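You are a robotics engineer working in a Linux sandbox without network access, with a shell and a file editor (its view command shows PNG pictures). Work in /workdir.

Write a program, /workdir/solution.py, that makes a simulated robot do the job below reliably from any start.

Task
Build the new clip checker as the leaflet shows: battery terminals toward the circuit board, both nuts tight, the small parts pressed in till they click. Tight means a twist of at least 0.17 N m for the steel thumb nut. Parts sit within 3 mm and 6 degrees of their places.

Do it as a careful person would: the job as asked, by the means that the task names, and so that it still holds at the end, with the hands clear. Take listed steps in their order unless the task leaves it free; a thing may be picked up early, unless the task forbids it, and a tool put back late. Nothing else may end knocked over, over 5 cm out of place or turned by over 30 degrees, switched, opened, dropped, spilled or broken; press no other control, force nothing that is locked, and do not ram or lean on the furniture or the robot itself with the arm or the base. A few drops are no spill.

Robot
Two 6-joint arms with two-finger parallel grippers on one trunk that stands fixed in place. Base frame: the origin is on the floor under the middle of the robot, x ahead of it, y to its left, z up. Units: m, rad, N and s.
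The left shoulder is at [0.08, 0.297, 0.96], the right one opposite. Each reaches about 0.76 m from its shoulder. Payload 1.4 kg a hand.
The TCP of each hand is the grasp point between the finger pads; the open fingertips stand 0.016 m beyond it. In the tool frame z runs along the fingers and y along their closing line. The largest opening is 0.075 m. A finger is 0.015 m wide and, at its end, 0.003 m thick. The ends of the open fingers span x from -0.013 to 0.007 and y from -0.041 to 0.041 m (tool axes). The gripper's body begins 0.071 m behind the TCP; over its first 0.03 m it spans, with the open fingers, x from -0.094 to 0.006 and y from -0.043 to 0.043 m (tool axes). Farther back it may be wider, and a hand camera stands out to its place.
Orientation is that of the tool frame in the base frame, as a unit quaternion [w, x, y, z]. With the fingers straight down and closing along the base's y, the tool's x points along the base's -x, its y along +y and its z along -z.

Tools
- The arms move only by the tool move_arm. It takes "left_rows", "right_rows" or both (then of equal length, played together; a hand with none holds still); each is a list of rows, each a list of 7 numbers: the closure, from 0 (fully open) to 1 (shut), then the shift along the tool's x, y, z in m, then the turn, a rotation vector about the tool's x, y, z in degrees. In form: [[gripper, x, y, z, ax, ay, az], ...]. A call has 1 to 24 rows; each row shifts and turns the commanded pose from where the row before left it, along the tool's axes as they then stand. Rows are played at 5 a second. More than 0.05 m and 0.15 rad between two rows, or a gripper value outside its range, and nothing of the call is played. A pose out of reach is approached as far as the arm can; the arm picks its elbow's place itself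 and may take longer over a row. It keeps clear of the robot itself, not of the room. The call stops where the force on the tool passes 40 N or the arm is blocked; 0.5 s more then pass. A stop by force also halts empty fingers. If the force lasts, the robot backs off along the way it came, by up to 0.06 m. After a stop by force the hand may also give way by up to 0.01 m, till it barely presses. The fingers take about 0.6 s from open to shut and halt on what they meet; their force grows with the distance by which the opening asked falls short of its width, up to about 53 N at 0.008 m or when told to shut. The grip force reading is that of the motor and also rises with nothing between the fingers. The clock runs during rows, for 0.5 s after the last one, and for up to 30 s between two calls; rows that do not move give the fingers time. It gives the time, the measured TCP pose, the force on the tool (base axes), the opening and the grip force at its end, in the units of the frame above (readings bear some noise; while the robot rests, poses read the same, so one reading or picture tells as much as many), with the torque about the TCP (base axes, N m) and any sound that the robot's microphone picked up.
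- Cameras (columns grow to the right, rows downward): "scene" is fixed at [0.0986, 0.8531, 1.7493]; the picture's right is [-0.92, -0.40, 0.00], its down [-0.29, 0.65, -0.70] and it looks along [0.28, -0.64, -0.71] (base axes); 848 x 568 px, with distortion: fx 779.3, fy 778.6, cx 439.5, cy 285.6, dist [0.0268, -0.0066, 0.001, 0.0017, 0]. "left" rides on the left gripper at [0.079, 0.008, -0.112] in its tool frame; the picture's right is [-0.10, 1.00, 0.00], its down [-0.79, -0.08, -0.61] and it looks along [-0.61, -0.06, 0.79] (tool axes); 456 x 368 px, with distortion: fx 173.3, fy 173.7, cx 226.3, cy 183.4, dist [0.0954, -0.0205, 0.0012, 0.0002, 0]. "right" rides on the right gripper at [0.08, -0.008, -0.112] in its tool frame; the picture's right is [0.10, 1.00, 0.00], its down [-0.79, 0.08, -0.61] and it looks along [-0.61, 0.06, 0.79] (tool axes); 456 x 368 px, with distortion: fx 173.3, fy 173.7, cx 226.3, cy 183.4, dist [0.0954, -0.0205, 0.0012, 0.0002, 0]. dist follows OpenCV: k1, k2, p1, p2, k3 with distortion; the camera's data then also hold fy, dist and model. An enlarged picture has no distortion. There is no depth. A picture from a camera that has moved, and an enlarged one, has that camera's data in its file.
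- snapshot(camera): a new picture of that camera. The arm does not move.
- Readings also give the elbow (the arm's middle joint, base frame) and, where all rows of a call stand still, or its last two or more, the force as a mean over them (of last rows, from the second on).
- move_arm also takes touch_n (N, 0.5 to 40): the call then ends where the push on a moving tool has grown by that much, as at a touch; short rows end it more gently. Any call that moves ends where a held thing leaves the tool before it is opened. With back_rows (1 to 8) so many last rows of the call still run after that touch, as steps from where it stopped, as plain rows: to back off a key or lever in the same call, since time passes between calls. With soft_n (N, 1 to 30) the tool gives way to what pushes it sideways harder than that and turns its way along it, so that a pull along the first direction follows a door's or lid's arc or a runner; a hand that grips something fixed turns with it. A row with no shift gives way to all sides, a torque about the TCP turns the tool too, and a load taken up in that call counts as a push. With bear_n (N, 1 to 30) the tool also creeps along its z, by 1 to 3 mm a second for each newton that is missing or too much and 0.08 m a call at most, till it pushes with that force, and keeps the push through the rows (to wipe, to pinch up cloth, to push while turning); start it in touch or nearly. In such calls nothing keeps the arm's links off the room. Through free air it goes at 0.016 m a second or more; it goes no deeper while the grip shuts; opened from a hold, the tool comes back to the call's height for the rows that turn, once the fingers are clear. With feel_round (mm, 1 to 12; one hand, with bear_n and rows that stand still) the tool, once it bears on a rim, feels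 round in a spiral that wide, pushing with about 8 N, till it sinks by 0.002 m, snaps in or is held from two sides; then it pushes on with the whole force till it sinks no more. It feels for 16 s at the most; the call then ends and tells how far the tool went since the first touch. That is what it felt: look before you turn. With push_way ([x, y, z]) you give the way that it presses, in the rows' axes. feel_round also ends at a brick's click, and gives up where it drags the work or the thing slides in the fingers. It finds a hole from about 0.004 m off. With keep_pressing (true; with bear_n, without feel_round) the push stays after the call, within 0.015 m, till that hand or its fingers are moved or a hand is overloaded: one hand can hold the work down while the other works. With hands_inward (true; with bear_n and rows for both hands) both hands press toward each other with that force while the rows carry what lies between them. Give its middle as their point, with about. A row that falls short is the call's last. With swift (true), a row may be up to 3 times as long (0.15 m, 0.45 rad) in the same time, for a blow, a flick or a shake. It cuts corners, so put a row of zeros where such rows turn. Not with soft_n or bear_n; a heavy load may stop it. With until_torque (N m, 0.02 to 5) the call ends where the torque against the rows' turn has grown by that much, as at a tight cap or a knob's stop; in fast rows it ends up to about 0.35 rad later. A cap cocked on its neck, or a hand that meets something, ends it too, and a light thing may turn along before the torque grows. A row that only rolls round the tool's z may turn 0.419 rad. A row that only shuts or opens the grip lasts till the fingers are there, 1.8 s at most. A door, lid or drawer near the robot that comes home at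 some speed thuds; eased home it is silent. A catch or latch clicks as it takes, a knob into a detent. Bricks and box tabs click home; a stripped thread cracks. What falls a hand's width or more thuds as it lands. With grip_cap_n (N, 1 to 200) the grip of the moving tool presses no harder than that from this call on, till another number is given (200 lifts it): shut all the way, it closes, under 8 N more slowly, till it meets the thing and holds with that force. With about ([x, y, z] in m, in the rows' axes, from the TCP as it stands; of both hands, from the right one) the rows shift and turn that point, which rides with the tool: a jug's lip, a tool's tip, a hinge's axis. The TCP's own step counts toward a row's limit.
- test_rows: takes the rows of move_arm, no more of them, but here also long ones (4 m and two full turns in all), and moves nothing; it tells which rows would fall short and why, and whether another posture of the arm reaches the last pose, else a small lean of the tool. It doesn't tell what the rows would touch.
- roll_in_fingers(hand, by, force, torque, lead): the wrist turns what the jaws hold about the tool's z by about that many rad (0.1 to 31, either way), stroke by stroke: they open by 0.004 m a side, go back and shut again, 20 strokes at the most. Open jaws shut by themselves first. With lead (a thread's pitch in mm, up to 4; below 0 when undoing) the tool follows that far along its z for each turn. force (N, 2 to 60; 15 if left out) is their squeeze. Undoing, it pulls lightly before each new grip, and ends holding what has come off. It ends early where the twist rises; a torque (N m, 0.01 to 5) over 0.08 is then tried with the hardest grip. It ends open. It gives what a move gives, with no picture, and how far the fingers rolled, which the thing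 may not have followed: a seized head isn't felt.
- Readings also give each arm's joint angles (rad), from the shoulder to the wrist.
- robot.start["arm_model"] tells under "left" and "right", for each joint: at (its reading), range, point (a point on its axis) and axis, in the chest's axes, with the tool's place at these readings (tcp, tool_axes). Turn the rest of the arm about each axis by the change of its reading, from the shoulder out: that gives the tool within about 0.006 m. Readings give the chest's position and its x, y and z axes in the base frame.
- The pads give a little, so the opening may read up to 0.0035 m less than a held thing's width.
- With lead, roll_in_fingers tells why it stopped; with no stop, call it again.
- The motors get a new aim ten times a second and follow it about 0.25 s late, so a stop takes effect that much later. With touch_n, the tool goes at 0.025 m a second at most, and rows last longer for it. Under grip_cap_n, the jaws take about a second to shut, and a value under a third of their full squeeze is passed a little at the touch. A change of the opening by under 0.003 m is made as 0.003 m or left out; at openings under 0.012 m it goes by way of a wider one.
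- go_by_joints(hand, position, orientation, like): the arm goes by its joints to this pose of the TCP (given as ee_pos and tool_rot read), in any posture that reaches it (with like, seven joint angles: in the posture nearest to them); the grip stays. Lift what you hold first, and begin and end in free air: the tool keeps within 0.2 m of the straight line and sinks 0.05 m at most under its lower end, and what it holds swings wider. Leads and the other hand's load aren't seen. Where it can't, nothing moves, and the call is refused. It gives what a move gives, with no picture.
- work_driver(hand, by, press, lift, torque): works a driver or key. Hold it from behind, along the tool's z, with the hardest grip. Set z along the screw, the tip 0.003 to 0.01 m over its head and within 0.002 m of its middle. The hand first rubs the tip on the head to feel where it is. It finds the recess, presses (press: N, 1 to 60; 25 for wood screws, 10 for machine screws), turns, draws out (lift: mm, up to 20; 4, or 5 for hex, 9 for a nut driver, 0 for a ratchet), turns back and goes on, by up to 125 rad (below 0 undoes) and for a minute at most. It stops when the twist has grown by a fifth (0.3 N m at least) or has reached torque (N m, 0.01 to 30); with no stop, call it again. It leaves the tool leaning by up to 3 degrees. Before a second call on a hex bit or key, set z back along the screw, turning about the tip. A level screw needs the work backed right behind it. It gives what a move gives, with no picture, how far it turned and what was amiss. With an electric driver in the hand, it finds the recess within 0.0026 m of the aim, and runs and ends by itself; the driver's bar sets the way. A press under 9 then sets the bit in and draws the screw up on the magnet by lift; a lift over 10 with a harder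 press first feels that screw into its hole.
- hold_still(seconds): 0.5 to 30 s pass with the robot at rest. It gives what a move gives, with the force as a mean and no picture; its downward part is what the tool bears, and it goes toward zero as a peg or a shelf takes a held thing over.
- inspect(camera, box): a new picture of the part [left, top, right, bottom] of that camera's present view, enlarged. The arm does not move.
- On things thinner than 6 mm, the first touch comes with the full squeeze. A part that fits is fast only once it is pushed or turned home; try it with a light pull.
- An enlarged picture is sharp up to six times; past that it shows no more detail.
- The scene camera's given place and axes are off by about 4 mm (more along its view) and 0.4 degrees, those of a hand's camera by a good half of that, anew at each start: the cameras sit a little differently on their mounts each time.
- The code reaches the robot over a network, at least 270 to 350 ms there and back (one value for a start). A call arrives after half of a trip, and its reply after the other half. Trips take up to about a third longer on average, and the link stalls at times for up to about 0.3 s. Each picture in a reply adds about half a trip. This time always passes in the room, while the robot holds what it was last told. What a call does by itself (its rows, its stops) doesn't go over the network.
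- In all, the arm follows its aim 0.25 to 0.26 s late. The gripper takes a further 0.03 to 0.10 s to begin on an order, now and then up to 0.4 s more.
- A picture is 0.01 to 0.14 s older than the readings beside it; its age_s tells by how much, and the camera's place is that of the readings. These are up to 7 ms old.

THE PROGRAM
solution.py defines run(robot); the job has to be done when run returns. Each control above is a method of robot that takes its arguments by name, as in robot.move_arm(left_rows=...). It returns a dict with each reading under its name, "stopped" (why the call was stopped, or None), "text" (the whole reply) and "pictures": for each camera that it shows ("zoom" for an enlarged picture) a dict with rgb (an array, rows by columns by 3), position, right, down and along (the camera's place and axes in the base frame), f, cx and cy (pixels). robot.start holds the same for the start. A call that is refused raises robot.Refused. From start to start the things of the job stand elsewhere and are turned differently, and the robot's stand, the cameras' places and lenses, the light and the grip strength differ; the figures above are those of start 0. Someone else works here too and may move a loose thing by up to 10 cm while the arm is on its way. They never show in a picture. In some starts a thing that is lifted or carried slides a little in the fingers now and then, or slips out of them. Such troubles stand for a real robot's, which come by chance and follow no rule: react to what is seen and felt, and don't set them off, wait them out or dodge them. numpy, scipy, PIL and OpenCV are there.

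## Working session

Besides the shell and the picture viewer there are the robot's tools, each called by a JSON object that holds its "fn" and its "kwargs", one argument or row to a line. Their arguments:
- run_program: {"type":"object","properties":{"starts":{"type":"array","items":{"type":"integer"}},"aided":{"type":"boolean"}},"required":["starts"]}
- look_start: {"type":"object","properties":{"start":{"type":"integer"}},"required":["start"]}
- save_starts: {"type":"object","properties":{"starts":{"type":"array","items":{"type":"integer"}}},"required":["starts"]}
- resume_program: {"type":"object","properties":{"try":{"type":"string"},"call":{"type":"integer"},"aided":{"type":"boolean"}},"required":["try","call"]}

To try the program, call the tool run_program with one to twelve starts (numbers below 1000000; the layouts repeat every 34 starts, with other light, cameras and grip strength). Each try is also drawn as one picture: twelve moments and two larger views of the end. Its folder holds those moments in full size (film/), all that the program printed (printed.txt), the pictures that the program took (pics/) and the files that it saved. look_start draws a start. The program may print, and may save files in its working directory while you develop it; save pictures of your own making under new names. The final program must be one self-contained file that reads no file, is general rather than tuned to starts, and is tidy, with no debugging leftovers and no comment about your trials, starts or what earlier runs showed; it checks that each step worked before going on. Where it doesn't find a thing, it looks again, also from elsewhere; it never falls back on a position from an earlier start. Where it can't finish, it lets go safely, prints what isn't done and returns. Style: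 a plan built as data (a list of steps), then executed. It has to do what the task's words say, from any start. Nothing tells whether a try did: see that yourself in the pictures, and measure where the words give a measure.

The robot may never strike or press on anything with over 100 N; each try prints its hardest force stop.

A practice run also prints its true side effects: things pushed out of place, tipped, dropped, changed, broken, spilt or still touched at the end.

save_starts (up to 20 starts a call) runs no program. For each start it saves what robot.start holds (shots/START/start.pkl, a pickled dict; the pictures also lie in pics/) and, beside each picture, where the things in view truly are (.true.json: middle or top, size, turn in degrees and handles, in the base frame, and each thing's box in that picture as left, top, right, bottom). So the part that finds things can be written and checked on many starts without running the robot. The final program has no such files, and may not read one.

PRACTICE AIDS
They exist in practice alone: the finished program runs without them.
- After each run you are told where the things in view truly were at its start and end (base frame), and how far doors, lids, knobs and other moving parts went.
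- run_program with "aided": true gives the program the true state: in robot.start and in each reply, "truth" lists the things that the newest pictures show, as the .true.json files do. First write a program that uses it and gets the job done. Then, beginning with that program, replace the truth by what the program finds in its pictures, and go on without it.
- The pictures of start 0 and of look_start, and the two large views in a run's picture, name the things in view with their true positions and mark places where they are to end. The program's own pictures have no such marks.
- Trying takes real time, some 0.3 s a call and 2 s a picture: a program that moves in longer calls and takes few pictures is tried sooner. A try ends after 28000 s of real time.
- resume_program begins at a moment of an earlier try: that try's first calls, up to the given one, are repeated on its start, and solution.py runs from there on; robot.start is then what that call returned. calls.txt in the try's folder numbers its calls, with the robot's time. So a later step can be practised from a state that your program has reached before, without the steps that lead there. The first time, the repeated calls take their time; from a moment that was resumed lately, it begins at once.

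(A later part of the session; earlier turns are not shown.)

```bash
cd /workdir; cat runs/019_start8/log.txt | tail -150; cat runs/019_start8/printed.txt | tail -30
```

```text
[0s c2] STEP 0 battery cpu 0.3584
[0s c2] ROUTE battery left cost 1.0905 [0.   0.39 0.7  0.  ] direct True lean 0.0028 opening 0.042 tip [-4.5  0.  -1. ]
[10s c5] fit1 sight battery pics [1] share 0.63 len 324 at [306.9 141.6 755. ] tilt 0.8 moved [ 0.73  1.47 -0.98 -0.75 -0.21 -0.59]
[24s c15]   at grip: miss [-0.89  1.77 -1.11  0.3   0.22  0.16] F [-1.8  1.   1. ]
[26s c16]   shut: opening 25.2 of 26.0 moved [-0.59  1.88 -1.3   0.21  0.16  0.16] grip force 30.8
[29s c18] fit2 held battery pics [2] share 0.64 len 295 at [305.8 143.4 789. ] tilt 0.7 moved [ 0.7  -0.11 -1.15 -0.13  0.18  0.42] opening 0.0252
[29s c18]   give True [436.   163.64 761.2 ] tilt 0.0 lean 0.2217 opening 0.042 q [ 0.43  0.77  1.6   0.79  1.56 -1.16]
[42s c23] fit3 held battery pics [3] share 0.61 len 311 at [437.4 164.6 797.7] tilt 0.8 moved [-0.28  0.17  0.38 -0.51 -0.52 -0.46] opening 0.0252
[42s c24] fit4 case pics [4] share 0.49 len 1996 at [461.6 129.8 749. ] tilt 0.1 moved [-0.34  1.23 -0.73 -0.09  0.07  0.01]
[54s c33] fit5 held battery pics [5] share 0.60 len 291 at [435.  165.  766.2] tilt 0.6 moved [ 0.56  0.08 -0.67  0.46  0.21 -0.03] opening 0.0252
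[54s c34] fit6 case pics [6] share 0.48 len 1875 at [461.7 128.7 750.1] tilt 0.3 moved [-0.19  0.14  0.44 -0.18 -0.21 -0.04]
[62s c41]   settled 0.4577 [-0.02  0.11 -0.23]
[63s c42]     lower [0.25 0.46 2.49] F [ 2.8 -2.2  1. ]
[64s c43]     lower [-0.51 -1.27  1.69] F [-3.1  2.   0.3]
[65s c44]     lower [-0.18 -0.15  1.17] F [ 3.  -1.6  1. ]
[66s c45]     lower [-0.22 -0.21  1.09] F [ 7.3 -3.9  2.2]
[67s c46]     lower [-0.46 -0.41  0.58] F [-2.7 -0.4  3.2]
[68s c47]     lower [-0.33  0.    0.48] F [ 1.2 -0.9  5.3]
[69s c48]     lower [-0.33  0.11  0.28] F [ 1.4 -2.1  5.5]
[75s c52] fit7 sight battery pics [7] share 0.69 len 316 at [435.6 166.5 765.8] tilt 3.9 moved [-0.43  2.9   4.58  3.87 -0.   -0.44]
[75s c53] fit8 case pics [8] share 0.52 len 2393 at [461.6 129.4 749.6] tilt 0.1 moved [-0.38  0.77 -0.14 -0.13 -0.07 -0.15]
[75s c53] RESULT battery [-2.02 -0.14  4.84 -0.08  4.   -0.29]
[75s c53] STEP 1 ballast cpu 2.658
[75s c53] ROUTE ballast left cost 4.7436 [0.03 0.48 4.23 0.  ] direct True lean 5.9151 opening 0.046 tip [ 2.48  0.   -1.97]
[86s c58] fit9 sight ballast pics [9] share 0.58 len 368 at [247.   72.1 751.9] tilt 166.6 moved [0.37 1.44 2.27 1.21 0.92 0.43]
[96s c64]   at grip: miss [-0.06  1.22  0.72 -0.1   0.31  0.19] F [ 3.2 -3.7 -2.8]
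[98s c65]   shut: opening 29.6 of 30.0 moved [-1.35  0.95  0.4  -0.1   0.42 -0.07] grip force 40.9
[102s c67] fit10 held ballast pics [10] share 0.62 len 364 at [248.3  72.4 783.3] tilt 162.6 moved [-2.81 -0.25  0.85  1.56 -4.53  0.42] opening 0.0296
[102s c67]   give True [488.01 164.63 763.99] tilt 8.0 lean 16.6051 opening 0.038 q [ 0.49  1.06  1.09  1.13  1.83 -1.09]
[111s c71] fit11 held ballast pics [11] share 0.55 len 362 at [486.8 162.  797.8] tilt 175.8 moved [ 0.84  0.08 -0.55 -0.28  4.64 -0.08] opening 0.0296
[111s c72] fit12 case pics [12] share 0.49 len 1973 at [461.5 131.  751.6] tilt 0.4 moved [-0.45  2.4   1.9  -0.21  0.32 -0.02]
[118s c76] fit13 held ballast pics [13] share 0.55 len 338 at [487.9 166.8 771.8] tilt 171.0 moved [ 0.07 -0.03 -0.06  0.37 -0.24  0.19] opening 0.0296
[118s c77] fit14 case pics [14] share 0.47 len 1878 at [461.2 131.  751.5] tilt 0.6 moved [-0.72  2.42  1.77 -0.07  0.57 -0.11]
[126s c84]   settled 3.9889 [-0.12  0.47 -0.02]
[127s c85]     lower [ 0.77 -0.73  1.22] F [-5.5  3.4 -0.3]
[128s c86]     lower [-0.05  0.43  0.51] F [-6.6  2.3  3.2]
[129s c87]     lower [-1.17 -1.05 -2.45] F [-3.8  1.2  0.3]
[134s c91] fit15 sight ballast pics [15] share 0.58 len 341 at [486.4 165.7 763.5] tilt 177.3 moved [-1.57  2.22  2.76  2.64  0.23 -0.11]
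[134s c92] fit16 case pics [16] share 0.47 len 2242 at [461.5 130.9 750.6] tilt 0.3 moved [-0.42  2.3   0.93 -0.02  0.26  0.04]
[134s c92] RESULT ballast [ 0.11 -1.18  1.96  0.03  2.66 -0.14]
[134s c92] STEP 2 circuit board cpu 4.8147
[134s c92] ROUTE circuit board left cost 1.2125 [0.41 0.5  0.3  0.  ] direct True lean 20.002 opening 0.0308 tip [-13.6    3.16   9.99]
[144s c96] fit17 sight circuit board pics [17] share 0.71 len 1015 at [502.4 -10.3 749.8] tilt 0.2 moved [-0.14  0.21 -0.6   0.01 -0.16 -0.05]
[152s c100]   at grip: miss [-0.54 -0.08  0.54 -0.01  0.25 -0.  ] F [-2.3  1.5 -1.9]
[155s c101]   shut: opening 14.0 of 14.8 moved [ 1.15 -0.9   3.69 -0.37 -0.2   0.06] grip force 28.0
[158s c103] fit18 held circuit board pics [18] share 0.66 len 828 at [502.   -9.6 783.4] tilt 0.1 moved [ 1.33  0.08  2.26 -0.04 -0.11 -0.13] opening 0.014
[158s c103]   give True [461.86  97.58 758.7 ] tilt 0.0 lean 19.891 opening 0.0308 q [0.46 0.71 1.66 0.48 1.71 0.4 ]
[167s c107] fit19 held circuit board pics [19] share 0.62 len 828 at [461.9  98.4 796.4] tilt 0.3 moved [ 0.02  0.01 -0.03 -0.07  0.08 -0.06] opening 0.014
[167s c108] fit20 case pics [20] share 0.50 len 2405 at [462.9 129.2 748.3] tilt 0.3 moved [ 1.01  0.58 -1.39 -0.28 -0.02 -0.03]
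[175s c113] fit21 held circuit board pics [21] share 0.63 len 820 at [463.3  98.8 769.4] tilt 0.6 moved [-0.11 -0.04  0.18 -0.15  0.16  0.12] opening 0.014
[175s c114] fit22 case pics [22] share 0.55 len 2127 at [463.4 129.1 749.1] tilt 0.4 moved [ 1.5   0.48 -0.57 -0.33 -0.12  0.18]
[183s c121]   settled 2.6088 [0.22 0.17 0.13]
[184s c122]     lower [-1.59 -0.6   4.7 ] F [-0.4  0.   0.8]
[185s c123]     lower [-1.17  1.42  0.07] F [-6.8  3.1  1.7]
[186s c124]     lower [-1.07  0.21  0.22] F [-1.2  1.   2. ]
[187s c125]     lower [-0.27  0.03  0.07] F [-3.   1.   3.7]
[192s c129] fit23 sight circuit board pics [23] share 0.60 len 973 at [464.4  98.6 759. ] tilt 0.4 moved [2.58 1.04 0.31 0.25 0.25 0.01]
[192s c130] fit24 case pics [24] share 0.55 len 2221 at [463.6 129.1 749.3] tilt 0.4 moved [ 1.68  0.57 -0.44 -0.28 -0.28  0.13]
[192s c130] RESULT circuit board [-0.43  0.87  0.6  -0.52  0.53 -0.12]
[192s c130] STEP 3 buzzer cpu 7.019
[192s c130] ROUTE buzzer right cost 22.3137 [0.59 2.    inf 0.  ] direct False lean 27.9999 opening 0.032 tip [2.18 0.   2.79]
[214s c135] fit25 sight buzzer pics [25] share 0.72 len 124 at [ 592.7 -127.3  744.3] tilt 90.9 moved [ 0.45  0.07 -2.81  0.58  0.84 -0.18]
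[228s c145]   at grip: miss [-0.88 -0.71 -0.61  0.01  0.02  0.04] F [ 0.8 -0.8  0.6]
[231s c146]   shut: opening 14.8 of 16.0 moved [-0.85 -0.31 -0.43  0.33  0.11 -0.25] grip force 37.9
[234s c148] fit26 held buzzer pics [26] share 0.65 len 121 at [ 590.2 -128.1  778.2] tilt 91.6 moved [-0.9  -0.07 -1.85 -0.49  0.1   0.3 ] opening 0.0148
[234s c148]   give False [324.36  75.54 758.49] tilt 84.0 lean 22.1097 opening 0.032 q [ 0.9   0.9   1.37  0.87  1.17 -1.52]
[246s c153] fit27 held buzzer pics [27] share 0.63 len 117 at [327.1  76.1 798.2] tilt 96.4 moved [-0.04  0.    0.09 -0.67  0.23  0.41] opening 0.0148
[251s c155]     lower [0.27 1.35 3.46] F [ 0.3 -0.4  0.1]
[252s c156]     lower [-0.15 -1.1  -0.63] F [-1.3 -0.9  1.3]
[253s c157]     lower [-1.3  -0.22 -0.79] F [0.9 2.  2.2]
[254s c158]     lower [ 0.48 -1.41 -0.79] F [-0.9 -0.7  4.1]
[259s c162] fit28 sight buzzer pics [28] share 0.74 len 120 at [322.6  75.  756.5] tilt 90.7 moved [-0.76  0.81 -0.37 -0.22 -0.67  0.4 ]
[259s c162] ROUTE buzzer left cost 13.141 [1.79 1.63  inf 0.  ] direct False lean 50.0 opening 0.032 tip [-1.03  0.    0.06]
[287s c169] fit29 sight buzzer pics [29] share 0.77 len 107 at [322.8  71.4 756.7] tilt 89.6 moved [ 0.23 -3.66 -0.99  0.43  0.11 -0.42]
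[296s c174]   at grip: miss [-0.16 -0.31 -0.67 -0.21  0.14 -0.23] F [ 2.3 -2.7 -3.1]
[298s c175]   shut: opening 14.6 of 16.0 moved [-0.16 -0.01 -0.88 -0.22  0.26 -0.39] grip force 37.8
[301s c177] fit30 held buzzer pics [30] share 0.82 len 77 at [324.1  70.3 793.5] tilt 89.8 moved [-0.66  0.11 -0.76 -0.24 -0.06 -0.6 ] opening 0.0146
[301s c177]   give False [327.  209.  757.7] tilt 0.0 lean 40.0665 opening 0.032 q [-0.22  0.65  2.29  0.4   0.88  1.26]
[315s c182] fit31 held buzzer pics [31] share 0.80 len 75 at [328.9 209.5 793.5] tilt 1.3 moved [ 0.42  0.02 -0.43  0.18  1.63  0.18] opening 0.0146
[320s c184]     lower [2.09 0.5  1.55] F [-1.9 -1.5  1.2]
[321s c185]     lower [ 0.8  -0.07 -1.19] F [-1.2  0.7  1.2]
[322s c186]     lower [ 1.1   0.12 -1.43] F [0.6 1.7 3. ]
[322s c187]     lower [ 1.23 -0.02 -1.69] F [-2.1  0.8  8.6]
[328s c191] fit32 sight buzzer pics [32] share 0.81 len 78 at [328.5 208.4 756.6] tilt 2.1 moved [ 0.55 -0.44  0.54 -1.92 -0.73 -3.08]
[328s c191] ROUTE buzzer left cost 2.0352 [0.   2.04 0.   0.  ] direct True lean 0.0 opening 0.032 tip [2.5 0.  1.5]
[344s c196] fit33 sight buzzer pics [33] share 0.71 len 102 at [329.7 209.4 756.2] tilt 0.4 moved [ 1.2   1.05 -1.51 -0.3   0.31 -2.89]
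[356s c204]   at grip: miss [-0.77  0.95 -1.17 -0.24  0.47  0.21] F [ 2.3 -1.9 -1.9]
[358s c205]   shut: opening 14.6 of 16.0 moved [-1.1   0.89 -0.68 -0.03  0.2   0.22] grip force 38.2
[361s c207] fit34 held buzzer pics [34] share 0.71 len 81 at [330.7 209.8 792.5] tilt 0.5 moved [-0.14  0.07 -1.05 -0.66  0.61 -0.05] opening 0.0146
[361s c207]   give True [447.73  83.61 768.3 ] tilt 0.0 lean 0.9004 opening 0.032 q [0.41 0.89 1.34 0.93 1.57 1.17]
[373s c211] fit35 held buzzer pics [35] share 0.54 len 82 at [448.7  83.3 804.8] tilt 0.8 moved [ 0.08 -0.01  0.04  0.46 -0.09  0.03] opening 0.0146
[373s c212] fit36 case pics [36] share 0.46 len 2352 at [462.9 129.3 749.4] tilt 0.7 moved [ 1.02  0.68 -0.27 -0.17 -0.65 -0.16]
[384s c221] fit37 held buzzer pics [37] share 0.59 len 83 at [448.2  84.6 775.7] tilt 0.9 moved [ 0.2   0.04 -0.46 -0.06 -0.4  -0.19] opening 0.0146
[384s c222] fit38 case pics [38] share 0.46 len 2101 at [462.7 129.5 749.7] tilt 0.6 moved [ 0.75  0.88 -0.02 -0.35 -0.45  0.07]
[392s c229]   settled 1.925 [-0.06  0.32  0.06]
[393s c230]     lower [-1.25  0.09  0.76] F [-5.2  2.8  2.3]
[394s c231]     lower [-0.05 -0.84  0.7 ] F [-3.8  1.9  2.2]
[395s c232]     lower [ 0.5  -0.81  1.83] F [ 7.4 -4.2  2.5]
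[397s c233]     press 6 [-0.14  0.25  0.04] F [-1.7  0.3  5.5] opening 14.6
[398s c234]     press 10 [ 0.31  1.23 -0.5 ] F [-4.1  0.8  8.8] opening 14.6
[400s c235]     press 14 [ 0.75  2.03 -1.23] F [-5.6  1.5 15. ] opening 14.6
[401s c236]     press 18 [ 0.59  2.1  -1.57] F [ 0.1 -1.1 17.9] opening 14.6
[402s c237]   TEXT ['heard: snap'] None
[402s c237]     press 22 [-0.49  1.67 -3.21] F [-6.   1.5 22.1] opening 14.6
[404s c238]     press 26 [-1.75  1.7  -4.26] F [-0.4 -0.3 25.9] opening 14.6
[405s c239]     press 30 [-1.72  1.81 -7.28] F [-2.5  0.2 26.3] opening 14.6
[406s c240]     press 34 [ -4.67   3.68 -12.57] F [-1.3  1.  31. ] opening 14.8
[412s c244] fit39 sight buzzer pics [39] share 0.62 len 100 at [448.5  85.1 769.1] tilt 1.3 moved [ 0.8   1.51  0.77  0.7  -1.11 -3.99]
[412s c245] fit40 case pics [40] share 0.49 len 3237 at [462.7 129.2 749.8] tilt 0.5 moved [ 0.81  0.65  0.07 -0.45 -0.19  0.2 ]
[412s c245] RESULT buzzer [-0.76 -0.11  0.4   0.94  1.1   0.  ]
[412s c245] STEP 4 relay cpu 24.8967
[412s c245] ROUTE relay left cost 0.8488 [0.08 0.7  0.08 0.  ] direct True lean 10.0018 opening 0.035 tip [-0.52  0.    2.95]
[421s c249] fit41 sight relay pics [41] share 0.86 len 130 at [360.3  -2.6 759. ] tilt 0.3 moved [ 0.05 -1.09  0.82 -0.32 -0.11 -0.1 ]
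[432s c256]   at grip: miss [ 1.47 -0.7   0.94  0.05 -0.34  0.18] F [ 0.7  1.2 -2.1]
[434s c257]   shut: opening 17.7 of 19.0 moved [ 2.78 -1.49  2.76 -0.11 -0.53  0.06] grip force 40.8
[437s c259] fit42 held relay pics [42] share 0.85 len 83 at [362.6  -2.2 792.3] tilt 1.4 moved [ 1.98  0.05  1.47 -0.02  2.03 -0.14] opening 0.0177
[437s c259]   give True [482.83  83.53 769.3 ] tilt 0.0 lean 12.0296 opening 0.035 q [ 0.48  0.93  1.21  0.93  1.38 -1.11]
[444s c262] fit43 held relay pics [43] share 0.80 len 84 at [486.2  83.1 807.7] tilt 0.9 moved [ 0.32  0.11 -0.44 -0.11 -0.78 -0.2 ] opening 0.0177
[444s c263] fit44 case pics [44] share 0.58 len 1513 at [462.7 129.2 750.7] tilt 0.2 moved [ 0.73  0.6   1.02 -0.07 -0.19  0.08]
[455s c272] fit45 held relay pics [45] share 0.65 len 83 at [485.1  84.  777.9] tilt 0.2 moved [ 0.25 -0.1  -0.47  0.39  0.34  0.29] opening 0.0177
[455s c273] fit46 case pics [46] share 0.57 len 1337 at [462.5 128.9 751.4] tilt 0.3 moved [ 0.59  0.29  1.72  0.02 -0.34 -0.01]
[463s c280]   settled 4.9081 [-0.19 -0.58 -0.06]
[464s c281]     lower [-1.22  2.79  3.23] F [ 1.1 -0.6  2.6]
[465s c282]     lower [-1.17  1.53  3.43] F [ 3.6 -0.9  3. ]
[466s c283]     lower [-0.86  1.02  3.49] F [ 7.  -2.   2.8]
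[468s c284]     press 6 [-0.95  3.35  2.31] F [-6.8  2.3  5.4] opening 17.7
[469s c285]     press 10 [-0.81  3.72  1.69] F [-5.8  2.6 10.4] opening 17.7
[470s c286]     press 14 [-1.13  3.49  1.38] F [ 0.1 -1.  14.5] opening 17.7
[472s c287]     press 18 [-1.62  3.97  0.63] F [-7.   1.9 18.7] opening 17.7
[473s c288]     press 22 [-1.76  3.95 -0.28] F [-1.3 -1.1 21.6] opening 17.9
[475s c289]     press 26 [-3.92  4.73 -2.23] F [ 2.3 -1.5 26.9] opening 17.9
[476s c290]     press 30 [-4.82  4.79 -4.56] F [ 2.4 -1.6 29.2] opening 17.9
[478s c291]   TEXT ['stops so far: 1', 'stopped in row 3 (left hand): the arm was blocked; the commanded pose is now the measured one'] stopped in row 3 (left hand): the arm was blocked; the commanded pose is now the measured one
[478s c291] Traceback (most recent call last):
  File "solution.py", line 1606, in run
    F.carry_out(step)
    ~~~~~~~~~~~^^^^^^
  File "solution.py", line 1549, in carry_out
    self.press(grip.arm, tool, point)
    ~~~~~~~~~~^^^^^^^^^^^^^^^^^^^^^^^
  File "solution.py", line 1527, in press
    arm.bear(-force * UP, point)
    ~~~~~~~~^^^^^^^^^^^^^^^^^^^^
  File "solution.py", line 669, in bear
    self.play(np.linspace(self.ordered, order, rows + 1)[1:])
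    ~~~~~~~~~^^^^^^^^^^^^^^^^^^^^^^^^^^^^^^^^^^^^^^^^^^^^^^^^
  File "solution.py", line 605, in play
    raise Trouble(f'the {self.name} arm was stopped: {reply["stopped"]}')
<run_path>.Trouble: the left arm was stopped: stopped in row 3 (left hand): the arm was blocked; the commanded pose is now the measured one

failed
```

```bash
cd /workdir/dev/src; cat a_geometry.py b_shapes.py c_pictures.py
```

```text
"""Builds the clip checker with a two-armed robot.

The hand cameras are calibrated on the case, the loose parts are found by fitting their shapes to picture edges,
and the steps of PLAN are carried out one by one: look, plan a grip, move the part, and look again.
"""
import itertools
from contextlib import suppress
from dataclasses import dataclass, field
from functools import cached_property, lru_cache

import cv2
import numpy as np
from scipy.optimize import least_squares
from scipy.spatial.transform import Rotation

MM = 1e-3
DEG = np.pi / 180
UP = np.array([0.0, 0.0, 1.0])
inv, norm = np.linalg.inv, np.linalg.norm


class Trouble(Exception):
    """Something did not go as planned; the step looks again and goes on from what it sees."""


# ---------------------------------------------------------------- Poses

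def rot(axis, angle):
    angle = np.asarray(angle, float)
    j, k = (axis + 1) % 3, (axis + 2) % 3
    R = np.zeros(angle.shape + (3, 3))
    R[..., axis, axis] = 1
    R[..., j, j] = R[..., k, k] = np.cos(angle)
    R[..., k, j], R[..., j, k] = np.sin(angle), -np.sin(angle)
    return R


def pose(R=np.eye(3), p=(0, 0, 0)):
    R, p = np.asarray(R, float), np.asarray(p, float)
    T = np.zeros(np.broadcast_shapes(R.shape[:-2], p.shape[:-1]) + (4, 4))
    T[..., :3, :3], T[..., :3, 3], T[..., 3, 3] = R, p, 1
    return T


def shift(x=0.0, y=0.0, z=0.0):
    return pose(p=np.stack(np.broadcast_arrays(x, y, z), -1))


def move(T, points):
    return points @ np.swapaxes(T[..., :3, :3], -1, -2) + (T[:3, 3] if T.ndim == 2 else T[..., None, :3, 3])


def unit(v):
    return v / np.maximum(norm(v, axis=-1, keepdims=True), 1e-12)


def turn_of(R):
    return Rotation.from_matrix(R[..., :3, :3]).as_rotvec()


def nudge(T, x):
    """Shifts a pose by x[:3] and turns it about its own origin by x[3:], both in the outer axes."""
    return pose(Rotation.from_rotvec(x[..., 3:]).as_matrix() @ T[..., :3, :3], T[..., :3, 3] + x[..., :3])


def offset(A, B):
    """The nudge that leads from pose A to pose B."""
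    turn = turn_of(B[..., :3, :3] @ np.swapaxes(A[..., :3, :3], -1, -2))
    return np.concatenate([B[..., :3, 3] - A[..., :3, 3], turn], -1)


def swing(a, b):
    """The smallest turn that takes the direction a into b, as a rotation vector."""
    axis = np.cross(a, b)
    return unit(axis) * np.arctan2(norm(axis), a @ b)


def grid(*axes):
    return np.stack(np.meshgrid(*axes, indexing='ij'), -1).reshape(-1, len(axes))


def deviation(shifts, turns):
    """A pose's uncertainty from millimetres and degrees, each one number or three."""
    return np.r_[np.ones(3) * shifts * MM, np.ones(3) * turns * DEG]
# ---------------------------------------------------------------- Shapes (all sizes in mm)

def turned(profile, x=0, y=0, z=0, sides=24):
    """Rings of a round body from (radius, height) pairs, listed from below outward and up."""
    a = np.arange(sides) * 2 * np.pi / sides
    return MM * np.array([np.c_[x + r * np.cos(a), y + r * np.sin(a), z + h + 0 * a] for r, h in profile])


def boxed(length, width, profile, x=0, y=0, z=0):
    """Rings of a box from (inset, height) pairs; an inset of None closes the face."""
    corners = np.array([[1, 1], [-1, 1], [-1, -1], [1, -1]])
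    halves = [(0, 0) if inset is None else (length / 2 - inset, width / 2 - inset) for inset, _ in profile]
    return MM * np.array([np.c_[corners * half + (x, y), [z + h] * 4] for half, (_, h) in zip(halves, profile)])


def round_socket(outer, inner, floor, top, x, y):
    return turned([(outer, floor), (outer, top), (inner + 0.9, top), (inner, top - 1), (inner, floor)], x, y)


def box_socket(length, width, wall, floor, top, x, y, chamfer=0.9):
    profile = [(0, floor), (0, top), (wall - chamfer, top), (wall, top - 1.1 * chamfer), (wall, floor)]
    return boxed(length, width, profile, x, y)


def block(length, width, height, foot, top=0.0, x=0):
    """A box about its middle, with chamfers at its foot and its top."""
    profile = [(None, 0), (foot, 0), (0, foot), (0, height - top)] + [(top, height)] * (top > 0) + [(None, height)]
    return boxed(length, width, profile, x, z=-height / 2)


class Shape:
    """A body made of lofted rings, as faces that hide things and edges that can be seen."""

    def __init__(self, *lofts):
        self.lofts, quads, normals, edges = lofts, [], [], []
        for rings in lofts:
            after = np.roll(rings, -1, 1)
            quad = np.stack([rings[:-1], after[:-1], after[1:], rings[1:]], 2)
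            n = unit(np.cross(quad[:, :, 2] - quad[:, :, 0], quad[:, :, 3] - quad[:, :, 1]))
            border = np.zeros(rings.shape[:2] + (1,))
            border[[0, -1]] = 1
            edges.append(np.concatenate([rings, after, np.r_[n[:1], n], np.r_[n, n[-1:]], border], 2))
            edges.append(np.concatenate([rings[:-1], rings[1:], n, np.roll(n, 1, 1), 0 * border[1:]], 2))
            quads.append(quad.reshape(-1, 4, 3))
            normals.append(n.reshape(-1, 3))
        self.quads, self.normals = np.concatenate(quads), np.concatenate(normals)
        e = np.concatenate([edge.reshape(-1, 13) for edge in edges])
        bend = np.where(e[:, 12] > 0, 0, np.sum(e[:, 6:9] * e[:, 9:12], 1))
        keep = (norm(e[:, 3:6] - e[:, :3], axis=1) > 1e-5) & (bend < 0.9999)
        self.ends, self.sides = e[keep, :6].reshape(-1, 2, 3), e[keep, 6:12].reshape(-1, 2, 3)
        self.sharp = bend[keep] < 0.8
        self.points = np.unique(self.quads.reshape(-1, 3).round(6), axis=0)
        self.low, self.high = self.points.min(0), self.points.max(0)
        self.radius = float(norm(self.points, axis=1).max())

    @cached_property
    def bulk(self):
        """Points that stand for the whole body in tests for room."""
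        x, y = (np.linspace(a, b, int((b - a) / (9 * MM)) + 2) for a, b in zip(self.low[:2], self.high[:2]))
        return grid(x, y, [self.low[2], self.high[2]])

    def front_faces(self, T):
        """The faces that look toward a camera at the origin, in its axes."""
        quads, normals = move(T, self.quads), self.normals @ T[:3, :3].T
        keep = (np.sum(normals * quads[:, 0], 1) < 0) & (quads[:, :, 2].min(1) > 4 * MM)
        return quads[keep], normals[keep]


STUD = [(6, 3), (6, 37), (3, 37), (3, 52), (2, 53), (0, 53)]
PEG = [(5.5, 3), (5.5, 9), (3, 9), (3, 15), (1.6, 18), (0, 18)]
STANDOFF = [(5.5, 3), (5.5, 9), (0, 9)]
CASE = Shape(boxed(160, 120, [(0, 0), (0, 37), (3, 37), (3, 3), (None, 3)]),
             box_socket(55.5, 35.8, 2.05, 3, 6, -35, 26, 1.35), box_socket(54, 31.7, 2.05, 3, 6, -35, -26, 1.35),
             turned(PEG, 15, 36), turned(PEG, 43, -36), turned(STANDOFF, 51, 36), turned(STANDOFF, 11, -36),
             turned(STUD, -70, 12), turned(STUD, 70, 12))
BOARD = Shape(boxed(56, 88, [(None, 0), (0, 0), (0, 1.6), (None, 1.6)]),
              turned([(3.4, 1.6), (3.4, 0)], -16, 36), turned([(3.4, 1.6), (3.4, 0)], 12, -36),
              boxed(14.8, 21.8, [(0, 1.6), (0, 18.2), (None, 18.2)], -13.6, 0),
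              box_socket(19.8, 23.8, 1.95, 1.6, 6.6, 14, 21), round_socket(11.5, 8.45, 1.6, 6.6, 14, -14.1))
PANEL = Shape(boxed(160, 120, [(None, 0), (0, 0), (0, 3), (None, 3)]),
              *[turned([(3.55, 3), (3.55, 0)], x, 12) for x in (-70, 70)],
              box_socket(37.8, 35.7, 3.45, 3, 14, -25, 18), box_socket(28.75, 21.65, 2.9, 3, 8, -35, -37),
              *[round_socket(10.4, 7.45, 3, 8, 22, y) for y in (40, 12, -16)], round_socket(12.45, 9.45, 3, 8, 19, -43))
BATTERY = Shape(block(46, 26, 17, 0.85, 0.85, x=-1.5),
                *[turned([(3.1, 21.5), (3.1, 24.5), (0, 24.5)], y, sides=16)[..., [2, 0, 1]] for y in (-6.3, 6.3)])
GOLD_BAND = grid([10, 21.5], [-13, 13], [-7.5, 7.5]) * MM
BALLAST = Shape(block(50, 30, 16, 0.8, 0.8))
RELAY = Shape(block(15, 19, 18, 1))
NEST = Shape(np.r_[block(30, 28, 22.6, 0.8)[:-1], boxed(11.7, 9, [(0, 11.3), (0, -1.2), (None, -1.2)])])
ROCKER_TOP = [boxed(9, 10.8, [(0, 6), (0, 6.9), (None, 6.9)], x) for x in (-4.5, 4.5)]
for half in ROCKER_TOP:
    half[1:, :, 2] += abs(half[1:, :, 0]) * 0.21
ROCKER = Shape(block(22, 15, 15, 1) - 1.5 * MM * UP, *ROCKER_TOP)
BUZZER = Shape(turned([(0, 0), (7.1, 0), (8, 1), (8, 16), (1.6, 16), (1.6, 16.2), (0, 16.2)], z=-8))
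KEY = Shape(turned([(0, 0), (8, 0), (9, 1), (9, 16), (8, 17), (0, 17)], z=-8.5))
LENS = Shape(turned([(0, 0), (6.1, 0), (7, 0.9), (7, 13.8), (5.8, 16.3), (3.6, 17.4), (0, 18)], z=-9))
NUT = Shape(turned([(3.25, 0.8), (4.1, 0), (7, 0), (7, 4), (11.4, 4), (12.2, 5), (12.2, 13), (11.4, 14), (3.25, 14),
                    (3.25, 0.8)], z=-7))

# A finger's cross-sections in the tool frame: z, back x, front x, inner y and outer y from the pad.
FINGER = np.array([[-62, -94, 8, 3.3, 27.5], [-48, -64, 7.7, 2.6, 21.8], [-33, -46.5, 7.4, 1.9, 15.7],
                   [-11, -28.2, 7, 0.75, 7.4], [16, -5.5, 6.5, 0.15, 3]])
FINGERTIP, WIDEST = 16 * MM, 75 * MM


def fingers(opening):
    lofts = []
    for side in (-1, 1):
        rings = [boxed(front - back, outer - inner, [(0, z)], (front + back) / 2,
                       side * (opening / MM + inner + outer) / 2)[0] for z, back, front, inner, outer in FINGER]
        lofts.append(np.array(rings + [np.tile(rings[-1].mean(0), (4, 1))]))
    return Shape(*lofts)


@lru_cache(None)
def hand_points(opening):
    """Points on the fingers' ends, and on the rest of the hand with its camera, for an opening in whole mm."""
    def section(z, count):
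        back, front, inner, outer = (np.interp(z, FINGER[:, 0], column) for column in FINGER.T[1:])
        y = opening / 2 + np.array([inner, outer])
        return grid(np.linspace(back, front, count), np.r_[y, -y], [z])

    ends = [section(z, 5 + (16 - z) // 4) for z in (16, 13, 10, 6, 2, -3, -8, -14)]
    rest = [section(z, 9) for z in (-22, -30, -38, -46, -54, -62)]
    rest.append(grid(np.linspace(-94, 6, 10), np.linspace(-1, 1, 9) * max(43, opening / 2 + 28), [-66, -90]))
    rest.append(grid([68, 84, 100], [-22, -8, 8, 22], [-98, -130]))
    rest.append(grid([-90, -74, -44, -14, 14, 40], [-28, 0, 28], [-112]))
    return np.concatenate(ends) * MM, np.concatenate(rest) * MM
# ---------------------------------------------------------------- Fitting shapes to pictures

def covered(points, faces):
    """Which points (camera axes) lie behind one of the faces."""
    quads, normals = (np.concatenate(part) for part in zip(*faces))
    ray, flat = points[:, :2] / points[:, 2:], quads[..., :2] / quads[..., 2:]
    low, high = flat.min(1), flat.max(1)
    i, j = np.nonzero((ray[:, :1] > low[:, 0]) & (ray[:, :1] < high[:, 0])
                      & (ray[:, 1:] > low[:, 1]) & (ray[:, 1:] < high[:, 1]))
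    side, rel = np.roll(flat, -1, 1)[j] - flat[j], ray[i, None] - flat[j]
    inside = (side[..., 0] * rel[..., 1] - side[..., 1] * rel[..., 0] <= 1e-14).all(1)
    behind = np.sum(normals[j] * (points[i] - quads[j, 0]), 1) < -0.1 * MM
    return np.bincount(i[inside & behind], minlength=len(points)) > 0


class Picture:
    """An undistorted picture with its camera's pose and its colour gradients."""

    def __init__(self, rgb, f, centre, camera, white):
        self.rgb, self.f, self.centre, self.white = rgb, f, np.array(centre, float), white
        self.size = np.array(rgb.shape[1::-1])
        tone = cv2.GaussianBlur(np.log(rgb.astype(np.float32) + 25), (0, 0), 0.9)
        self.gx, self.gy = (cv2.Sobel(tone, cv2.CV_32F, d, 1 - d, scale=1 / 8) for d in (1, 0))
        self.products = [(a * b).sum(2) for a, b in ((self.gx, self.gx), (self.gy, self.gy), (self.gx, self.gy))]
        self.noise = max(float(np.median(np.sqrt(self.products[0] + self.products[1])[::4, ::4])), 0.003)
        self.maps = {}
        self.stand(camera)

    def stand(self, camera):
        self.camera, self.view, self.screens = camera, inv(camera), []

    def hide_behind(self, things):
        """Edges behind these shapes, each with its pose, are not looked for."""
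        self.screens = [shape.front_faces(self.view @ T) for shape, T in things]

    def pixels(self, local):
        return local[..., :2] / local[..., 2:] * self.f + self.centre

    def project(self, points):
        return self.pixels(move(self.view, points))

    def scale(self, point):
        """Pixels per metre at a point."""
        return self.f / max(move(self.view, point)[2], 0.05)

    def on_level(self, pixel, z):
        ray = self.camera[:3, :3] @ np.r_[(pixel - self.centre) / self.f, 1]
        return self.camera[:3, 3] + ray * (z - self.camera[2, 3]) / ray[2]

    def shows(self, point, border):
        """Whether a point is in plain view, with a border (m) round it."""
        local, rim = move(self.view, point), border * self.scale(point)
        px = self.pixels(local)
        return (local[2] > 0 and (px > rim).all() and (px < self.size - rim).all()
                and not (self.screens and covered(local[None], self.screens)[0]))

    def colour(self, points, percentile=50):
        """The colour within the outline of these points."""
        mask = np.zeros(self.rgb.shape[:2], np.uint8)
        cv2.fillConvexPoly(mask, cv2.convexHull(self.project(points).astype(np.int32)), 1)
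        return np.percentile(self.rgb[mask > 0], percentile, axis=0) if mask.any() else self.white

    def tint(self, points):
        """How much redder and bluer than white the picture is there."""
        level = np.log((self.colour(points) + 10) / (self.white + 10))
        return level[::2] - level[1]

    @cached_property
    def spots(self):
        """Points over the bench where edges of several directions come together: things may lie there."""
        scale = self.scale(self.on_level(self.size / 2, MAT))
        xx, yy, xy = self.products
        weight = (xx + yy) / (xx + yy + (3 * self.noise) ** 2) ** 2
        xx, yy, xy = (cv2.GaussianBlur(layer * weight, (0, 0), 5.5 * MM * scale) for layer in self.products)
        corner = ((xx + yy) / 2 - np.hypot((xx - yy) / 2, xy)) * scale
        rows, cols = np.nonzero((corner == cv2.dilate(corner, np.ones((13, 13)))) & (corner > 120))
        return [self.on_level(np.array(px), MAT + 5 * MM) for px in zip(cols, rows)]

    def outline(self, shape, T, spacing):
        """Points along the visible edges of a shape: in its own frame, as pixels, and their normals."""
        M = self.view @ T
        ends = move(M, shape.ends)
        front = np.einsum('eki,ei->ek', shape.sides @ M[:3, :3].T, ends[:, 0] + ends[:, 1]) < 0
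        use = np.nonzero(np.where(shape.sharp, front[:, 0] | front[:, 1], front[:, 0] != front[:, 1])
                         & (ends[:, :, 2].min(1) > 0.01))[0]
        flat = self.pixels(ends[use])
        along = flat[:, 1] - flat[:, 0]
        stops = np.r_[0, np.cumsum(np.minimum(norm(along, axis=1), 2000))]
        at = np.arange(spacing / 2, stops[-1], spacing)
        k = np.searchsorted(stops, at) - 1
        t = ((at - stops[k]) / (stops[k + 1] - stops[k]))[:, None]
        own = shape.ends[use[k], 0] * (1 - t) + shape.ends[use[k], 1] * t
        local = move(M, own)
        px = self.pixels(local)
        keep = np.nonzero(((px > 3) & (px < self.size - 4)).all(1))[0]
        keep = keep[~covered(local[keep], [shape.front_faces(M)] + self.screens)]
        return own[keep], px[keep], unit(along[k[keep]])[:, ::-1] * (1, -1)

    def strength(self, across, lengthwise):
        g = np.maximum(across - 0.7 * lengthwise, 0) ** 2
        return g / (g + (2.5 * self.noise) ** 2)

    def edges_near(self, px, normal, reach):
        """Offsets and strengths of the picture's edges along each normal."""
        steps = np.arange(-reach - 1, reach + 2)
        tangent = normal[:, ::-1] * (1, -1)
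        gx = gy = 0
        for aside in (-1.5, 0, 1.5):
            at = (px[:, None] + steps[:, None] * normal[:, None] + aside * tangent[:, None]).astype(np.float32)
            gx, gy = (g + cv2.remap(src, at, None, cv2.INTER_LINEAR) / 3 for g, src in ((gx, self.gx), (gy, self.gy)))
        nx, ny = normal.T[:, :, None, None].astype(np.float32)
        across, lengthwise = norm(gx * nx + gy * ny, axis=2), norm(gx * ny - gy * nx, axis=2)
        a, b, c = across[:, :-2], across[:, 1:-1], across[:, 2:]
        value = self.strength(b, lengthwise[:, 1:-1]) * ((b >= a) & (b > c)) * (0.6 + 0.4 * b / (b + 15 * self.noise))
        place = steps[1:-1] + np.clip((c - a) / np.maximum(4 * b - 2 * a - 2 * c, 1e-9), -0.5, 0.5)
        best = np.argsort(-value, 1)[:, :min(5, reach + 1)]
        return np.take_along_axis(place, best, 1), np.take_along_axis(value, best, 1)

    @cached_property
    def directed_edges(self):
        """Edge strength in each of eight directions."""
        xx, yy, xy = self.products
        angle = np.arange(8, dtype=np.float32)[:, None, None] * np.pi / 8
        c, s = np.cos(angle), np.sin(angle)
        across = np.maximum(xx * c * c + 2 * xy * c * s + yy * s * s, 0)
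        value = self.strength(np.sqrt(across), 2.2 * np.sqrt(np.maximum(xx + yy - across, 0)))
        return [cv2.blur(layer, (3, 3)) for layer in value]

    def slide(self, shape, T, reach, cell):
        """Slides a shape's outline by up to reach (m), in cells of so many pixels: the best worth and pose."""
        scale = self.scale(T[:3, 3])
        n = int(reach * scale / cell / 2) * 2 + 2
        if (cell, n) not in self.maps:
            maps = [cv2.blur(cv2.dilate(layer, np.ones((cell + 1 | 1,) * 2)), (cell | 1,) * 2)[::cell, ::cell]
                    for layer in self.directed_edges]
            maps = np.pad([m - 0.5 * cv2.blur(m, (15, 15)) - 0.15 for m in maps], ((0, 0), (n, n + 1), (n, n + 1)))
            self.maps = {(cell, n): np.lib.stride_tricks.sliding_window_view(maps, (2 * n + 1,) * 2, (1, 2))}
        spacing = max(cell * 1.5, shape.radius * scale / 16)
        _, px, normal = self.outline(shape, T, spacing)
        way = np.round(np.arctan2(normal[:, 1], normal[:, 0]) / np.pi * 8).astype(int) % 8
        col, row = np.round(px / cell).astype(int).T
        total = self.maps[cell, n][way, row, col].sum(0) * spacing / scale / MM
        row, col = np.unravel_index(np.argmax(total), total.shape)
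        return total[row, col], pose(T[:3, :3], self.on_level(
            self.project(T[:3, 3]) + (np.array([col, row]) - n) * cell, T[2, 3]))


@dataclass
class Fit:
    """A pose, the share of its visible edges that the pictures show, and the length of those edges in mm.

    slips tells by how many pixels each picture lies off.
    """
    pose: np.ndarray
    share: float
    length: float
    slips: np.ndarray

    @property
    def worth(self):
        return (self.share - 0.2) * self.length


def refine(shape, T, pictures, spread, prior=None, reaches=(8, 4, 3), slack=0.01 * MM, axes=np.eye(3), slips=0.0):
    """Fits a shape's pose to the edges in pictures.

    spread is the prior's deviation along the given axes; slack is how far each camera's aim may be off.
    """
    prior = T if prior is None else prior
    scales = np.array([picture.scale(T[:3, 3]) for picture in pictures])
    both = np.kron(np.eye(2), axes)
    stiff = np.diag(np.r_[np.zeros(6), np.repeat((slack * scales) ** -2.0, 2)])
    stiff[:6, :6] = both @ np.diag(spread ** -2.0) @ both.T
    slips = slips + np.zeros((len(pictures), 2))

    def matches(reach):
        for k, picture in enumerate(pictures):
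            spacing = max(2.5, min(shape.radius * scales[k], 300) / 36)
            own, px, normal = picture.outline(shape, T, spacing)
            if len(own) > 5:
                yield k, spacing, own, px + slips[k], normal, *picture.edges_near(px + slips[k], normal, reach)

    for reach in reaches:
        found = list(matches(reach))
        for sigma, haste in zip(reach * np.array([0.5, 0.38, 0.29, 0.22]), (1.3, 1.3, 1.3, 1)):
            H, b = stiff.copy(), stiff @ np.r_[offset(T, prior), -slips.ravel()]
            for k, _, own, px, normal, places, values in found:
                lever = own @ T[:3, :3].T
                local = move(pictures[k].view, lever + T[:3, 3])
                g = np.c_[normal, -np.sum(normal * local[:, :2] / local[:, 2:], 1)] * pictures[k].f / local[:, 2:]
                g = g @ pictures[k].view[:3, :3]
                J = np.c_[g, np.cross(lever, g), np.zeros((len(g), slips.size))]
                J[:, 6 + 2 * k:8 + 2 * k] = normal
                miss = places - np.sum((pictures[k].pixels(local) + slips[k] - px) * normal, 1)[:, None]
                like = values * np.exp(-0.5 * (miss / sigma) ** 2)
                weight = like / (like.sum(1, keepdims=True) + 0.12) / (4 * sigma ** 2)
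                H += J.T @ (J * weight.sum(1)[:, None])
                b += J.T @ np.sum(weight * miss, 1)
            step = haste * np.linalg.solve(H, b)
            T, slips = nudge(T, step[:6]), slips + step[6:].reshape(-1, 2)
    seen = length = 0.0
    for k, spacing, own, _, _, places, values in matches(3):
        piece = spacing / scales[k] / MM / len(pictures)
        seen += (values * np.exp(-0.5 * (places / 1.1) ** 2)).max(1).sum() * piece
        length += len(own) * piece
    return Fit(T, seen / max(length, 1e-9), length, slips)


def best_of(fits):
    return max(fits, key=lambda fit: fit.worth)


def polish(shape, fit, pictures, spread, jolt, tries, prior=None, **options):
    """Fits again from jolted poses, to get out of a match with the wrong one of two near edges."""
    prior = fit.pose if prior is None else prior
    axes = np.kron(np.eye(2), options.get('axes', np.eye(3)))
    for x in np.random.default_rng(0).normal(size=(tries, 6)) * jolt:
        start = nudge(fit.pose, axes @ x)
        fit = best_of([fit, refine(shape, start, pictures, spread, prior, slips=fit.slips, **options)])
    return fit


def locate(shape, guesses, pictures, reach, spread, keep, **options):
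    """Slides each guessed pose over the pictures and refines the most promising ones. Gives the best fit."""
    first = pictures[0]
    cell = int(np.clip(round(first.scale(guesses[0][:3, 3]) * (0.7 * MM + shape.radius * 0.025)), 2, 5))
    leaders = sorted((first.slide(shape, T, reach, cell) for T in guesses), key=lambda slid: -slid[0])
    starts = []
    for worth, T in leaders[:keep * len(pictures)]:
        slips = [(0, 0)]
        for picture in pictures[1:]:
            more, there = picture.slide(shape, T, 6 * MM, cell)
            worth += more
            slips.append(picture.project(there[:3, 3]) - picture.project(T[:3, 3]))
        starts.append((worth, T, np.array(slips)))
    return best_of(refine(shape, T, pictures, spread, reaches=(2 * cell + 3, cell + 2, 3), slips=slips, **options)
                   for _, T, slips in sorted(starts, key=lambda start: -start[0])[:keep])
```

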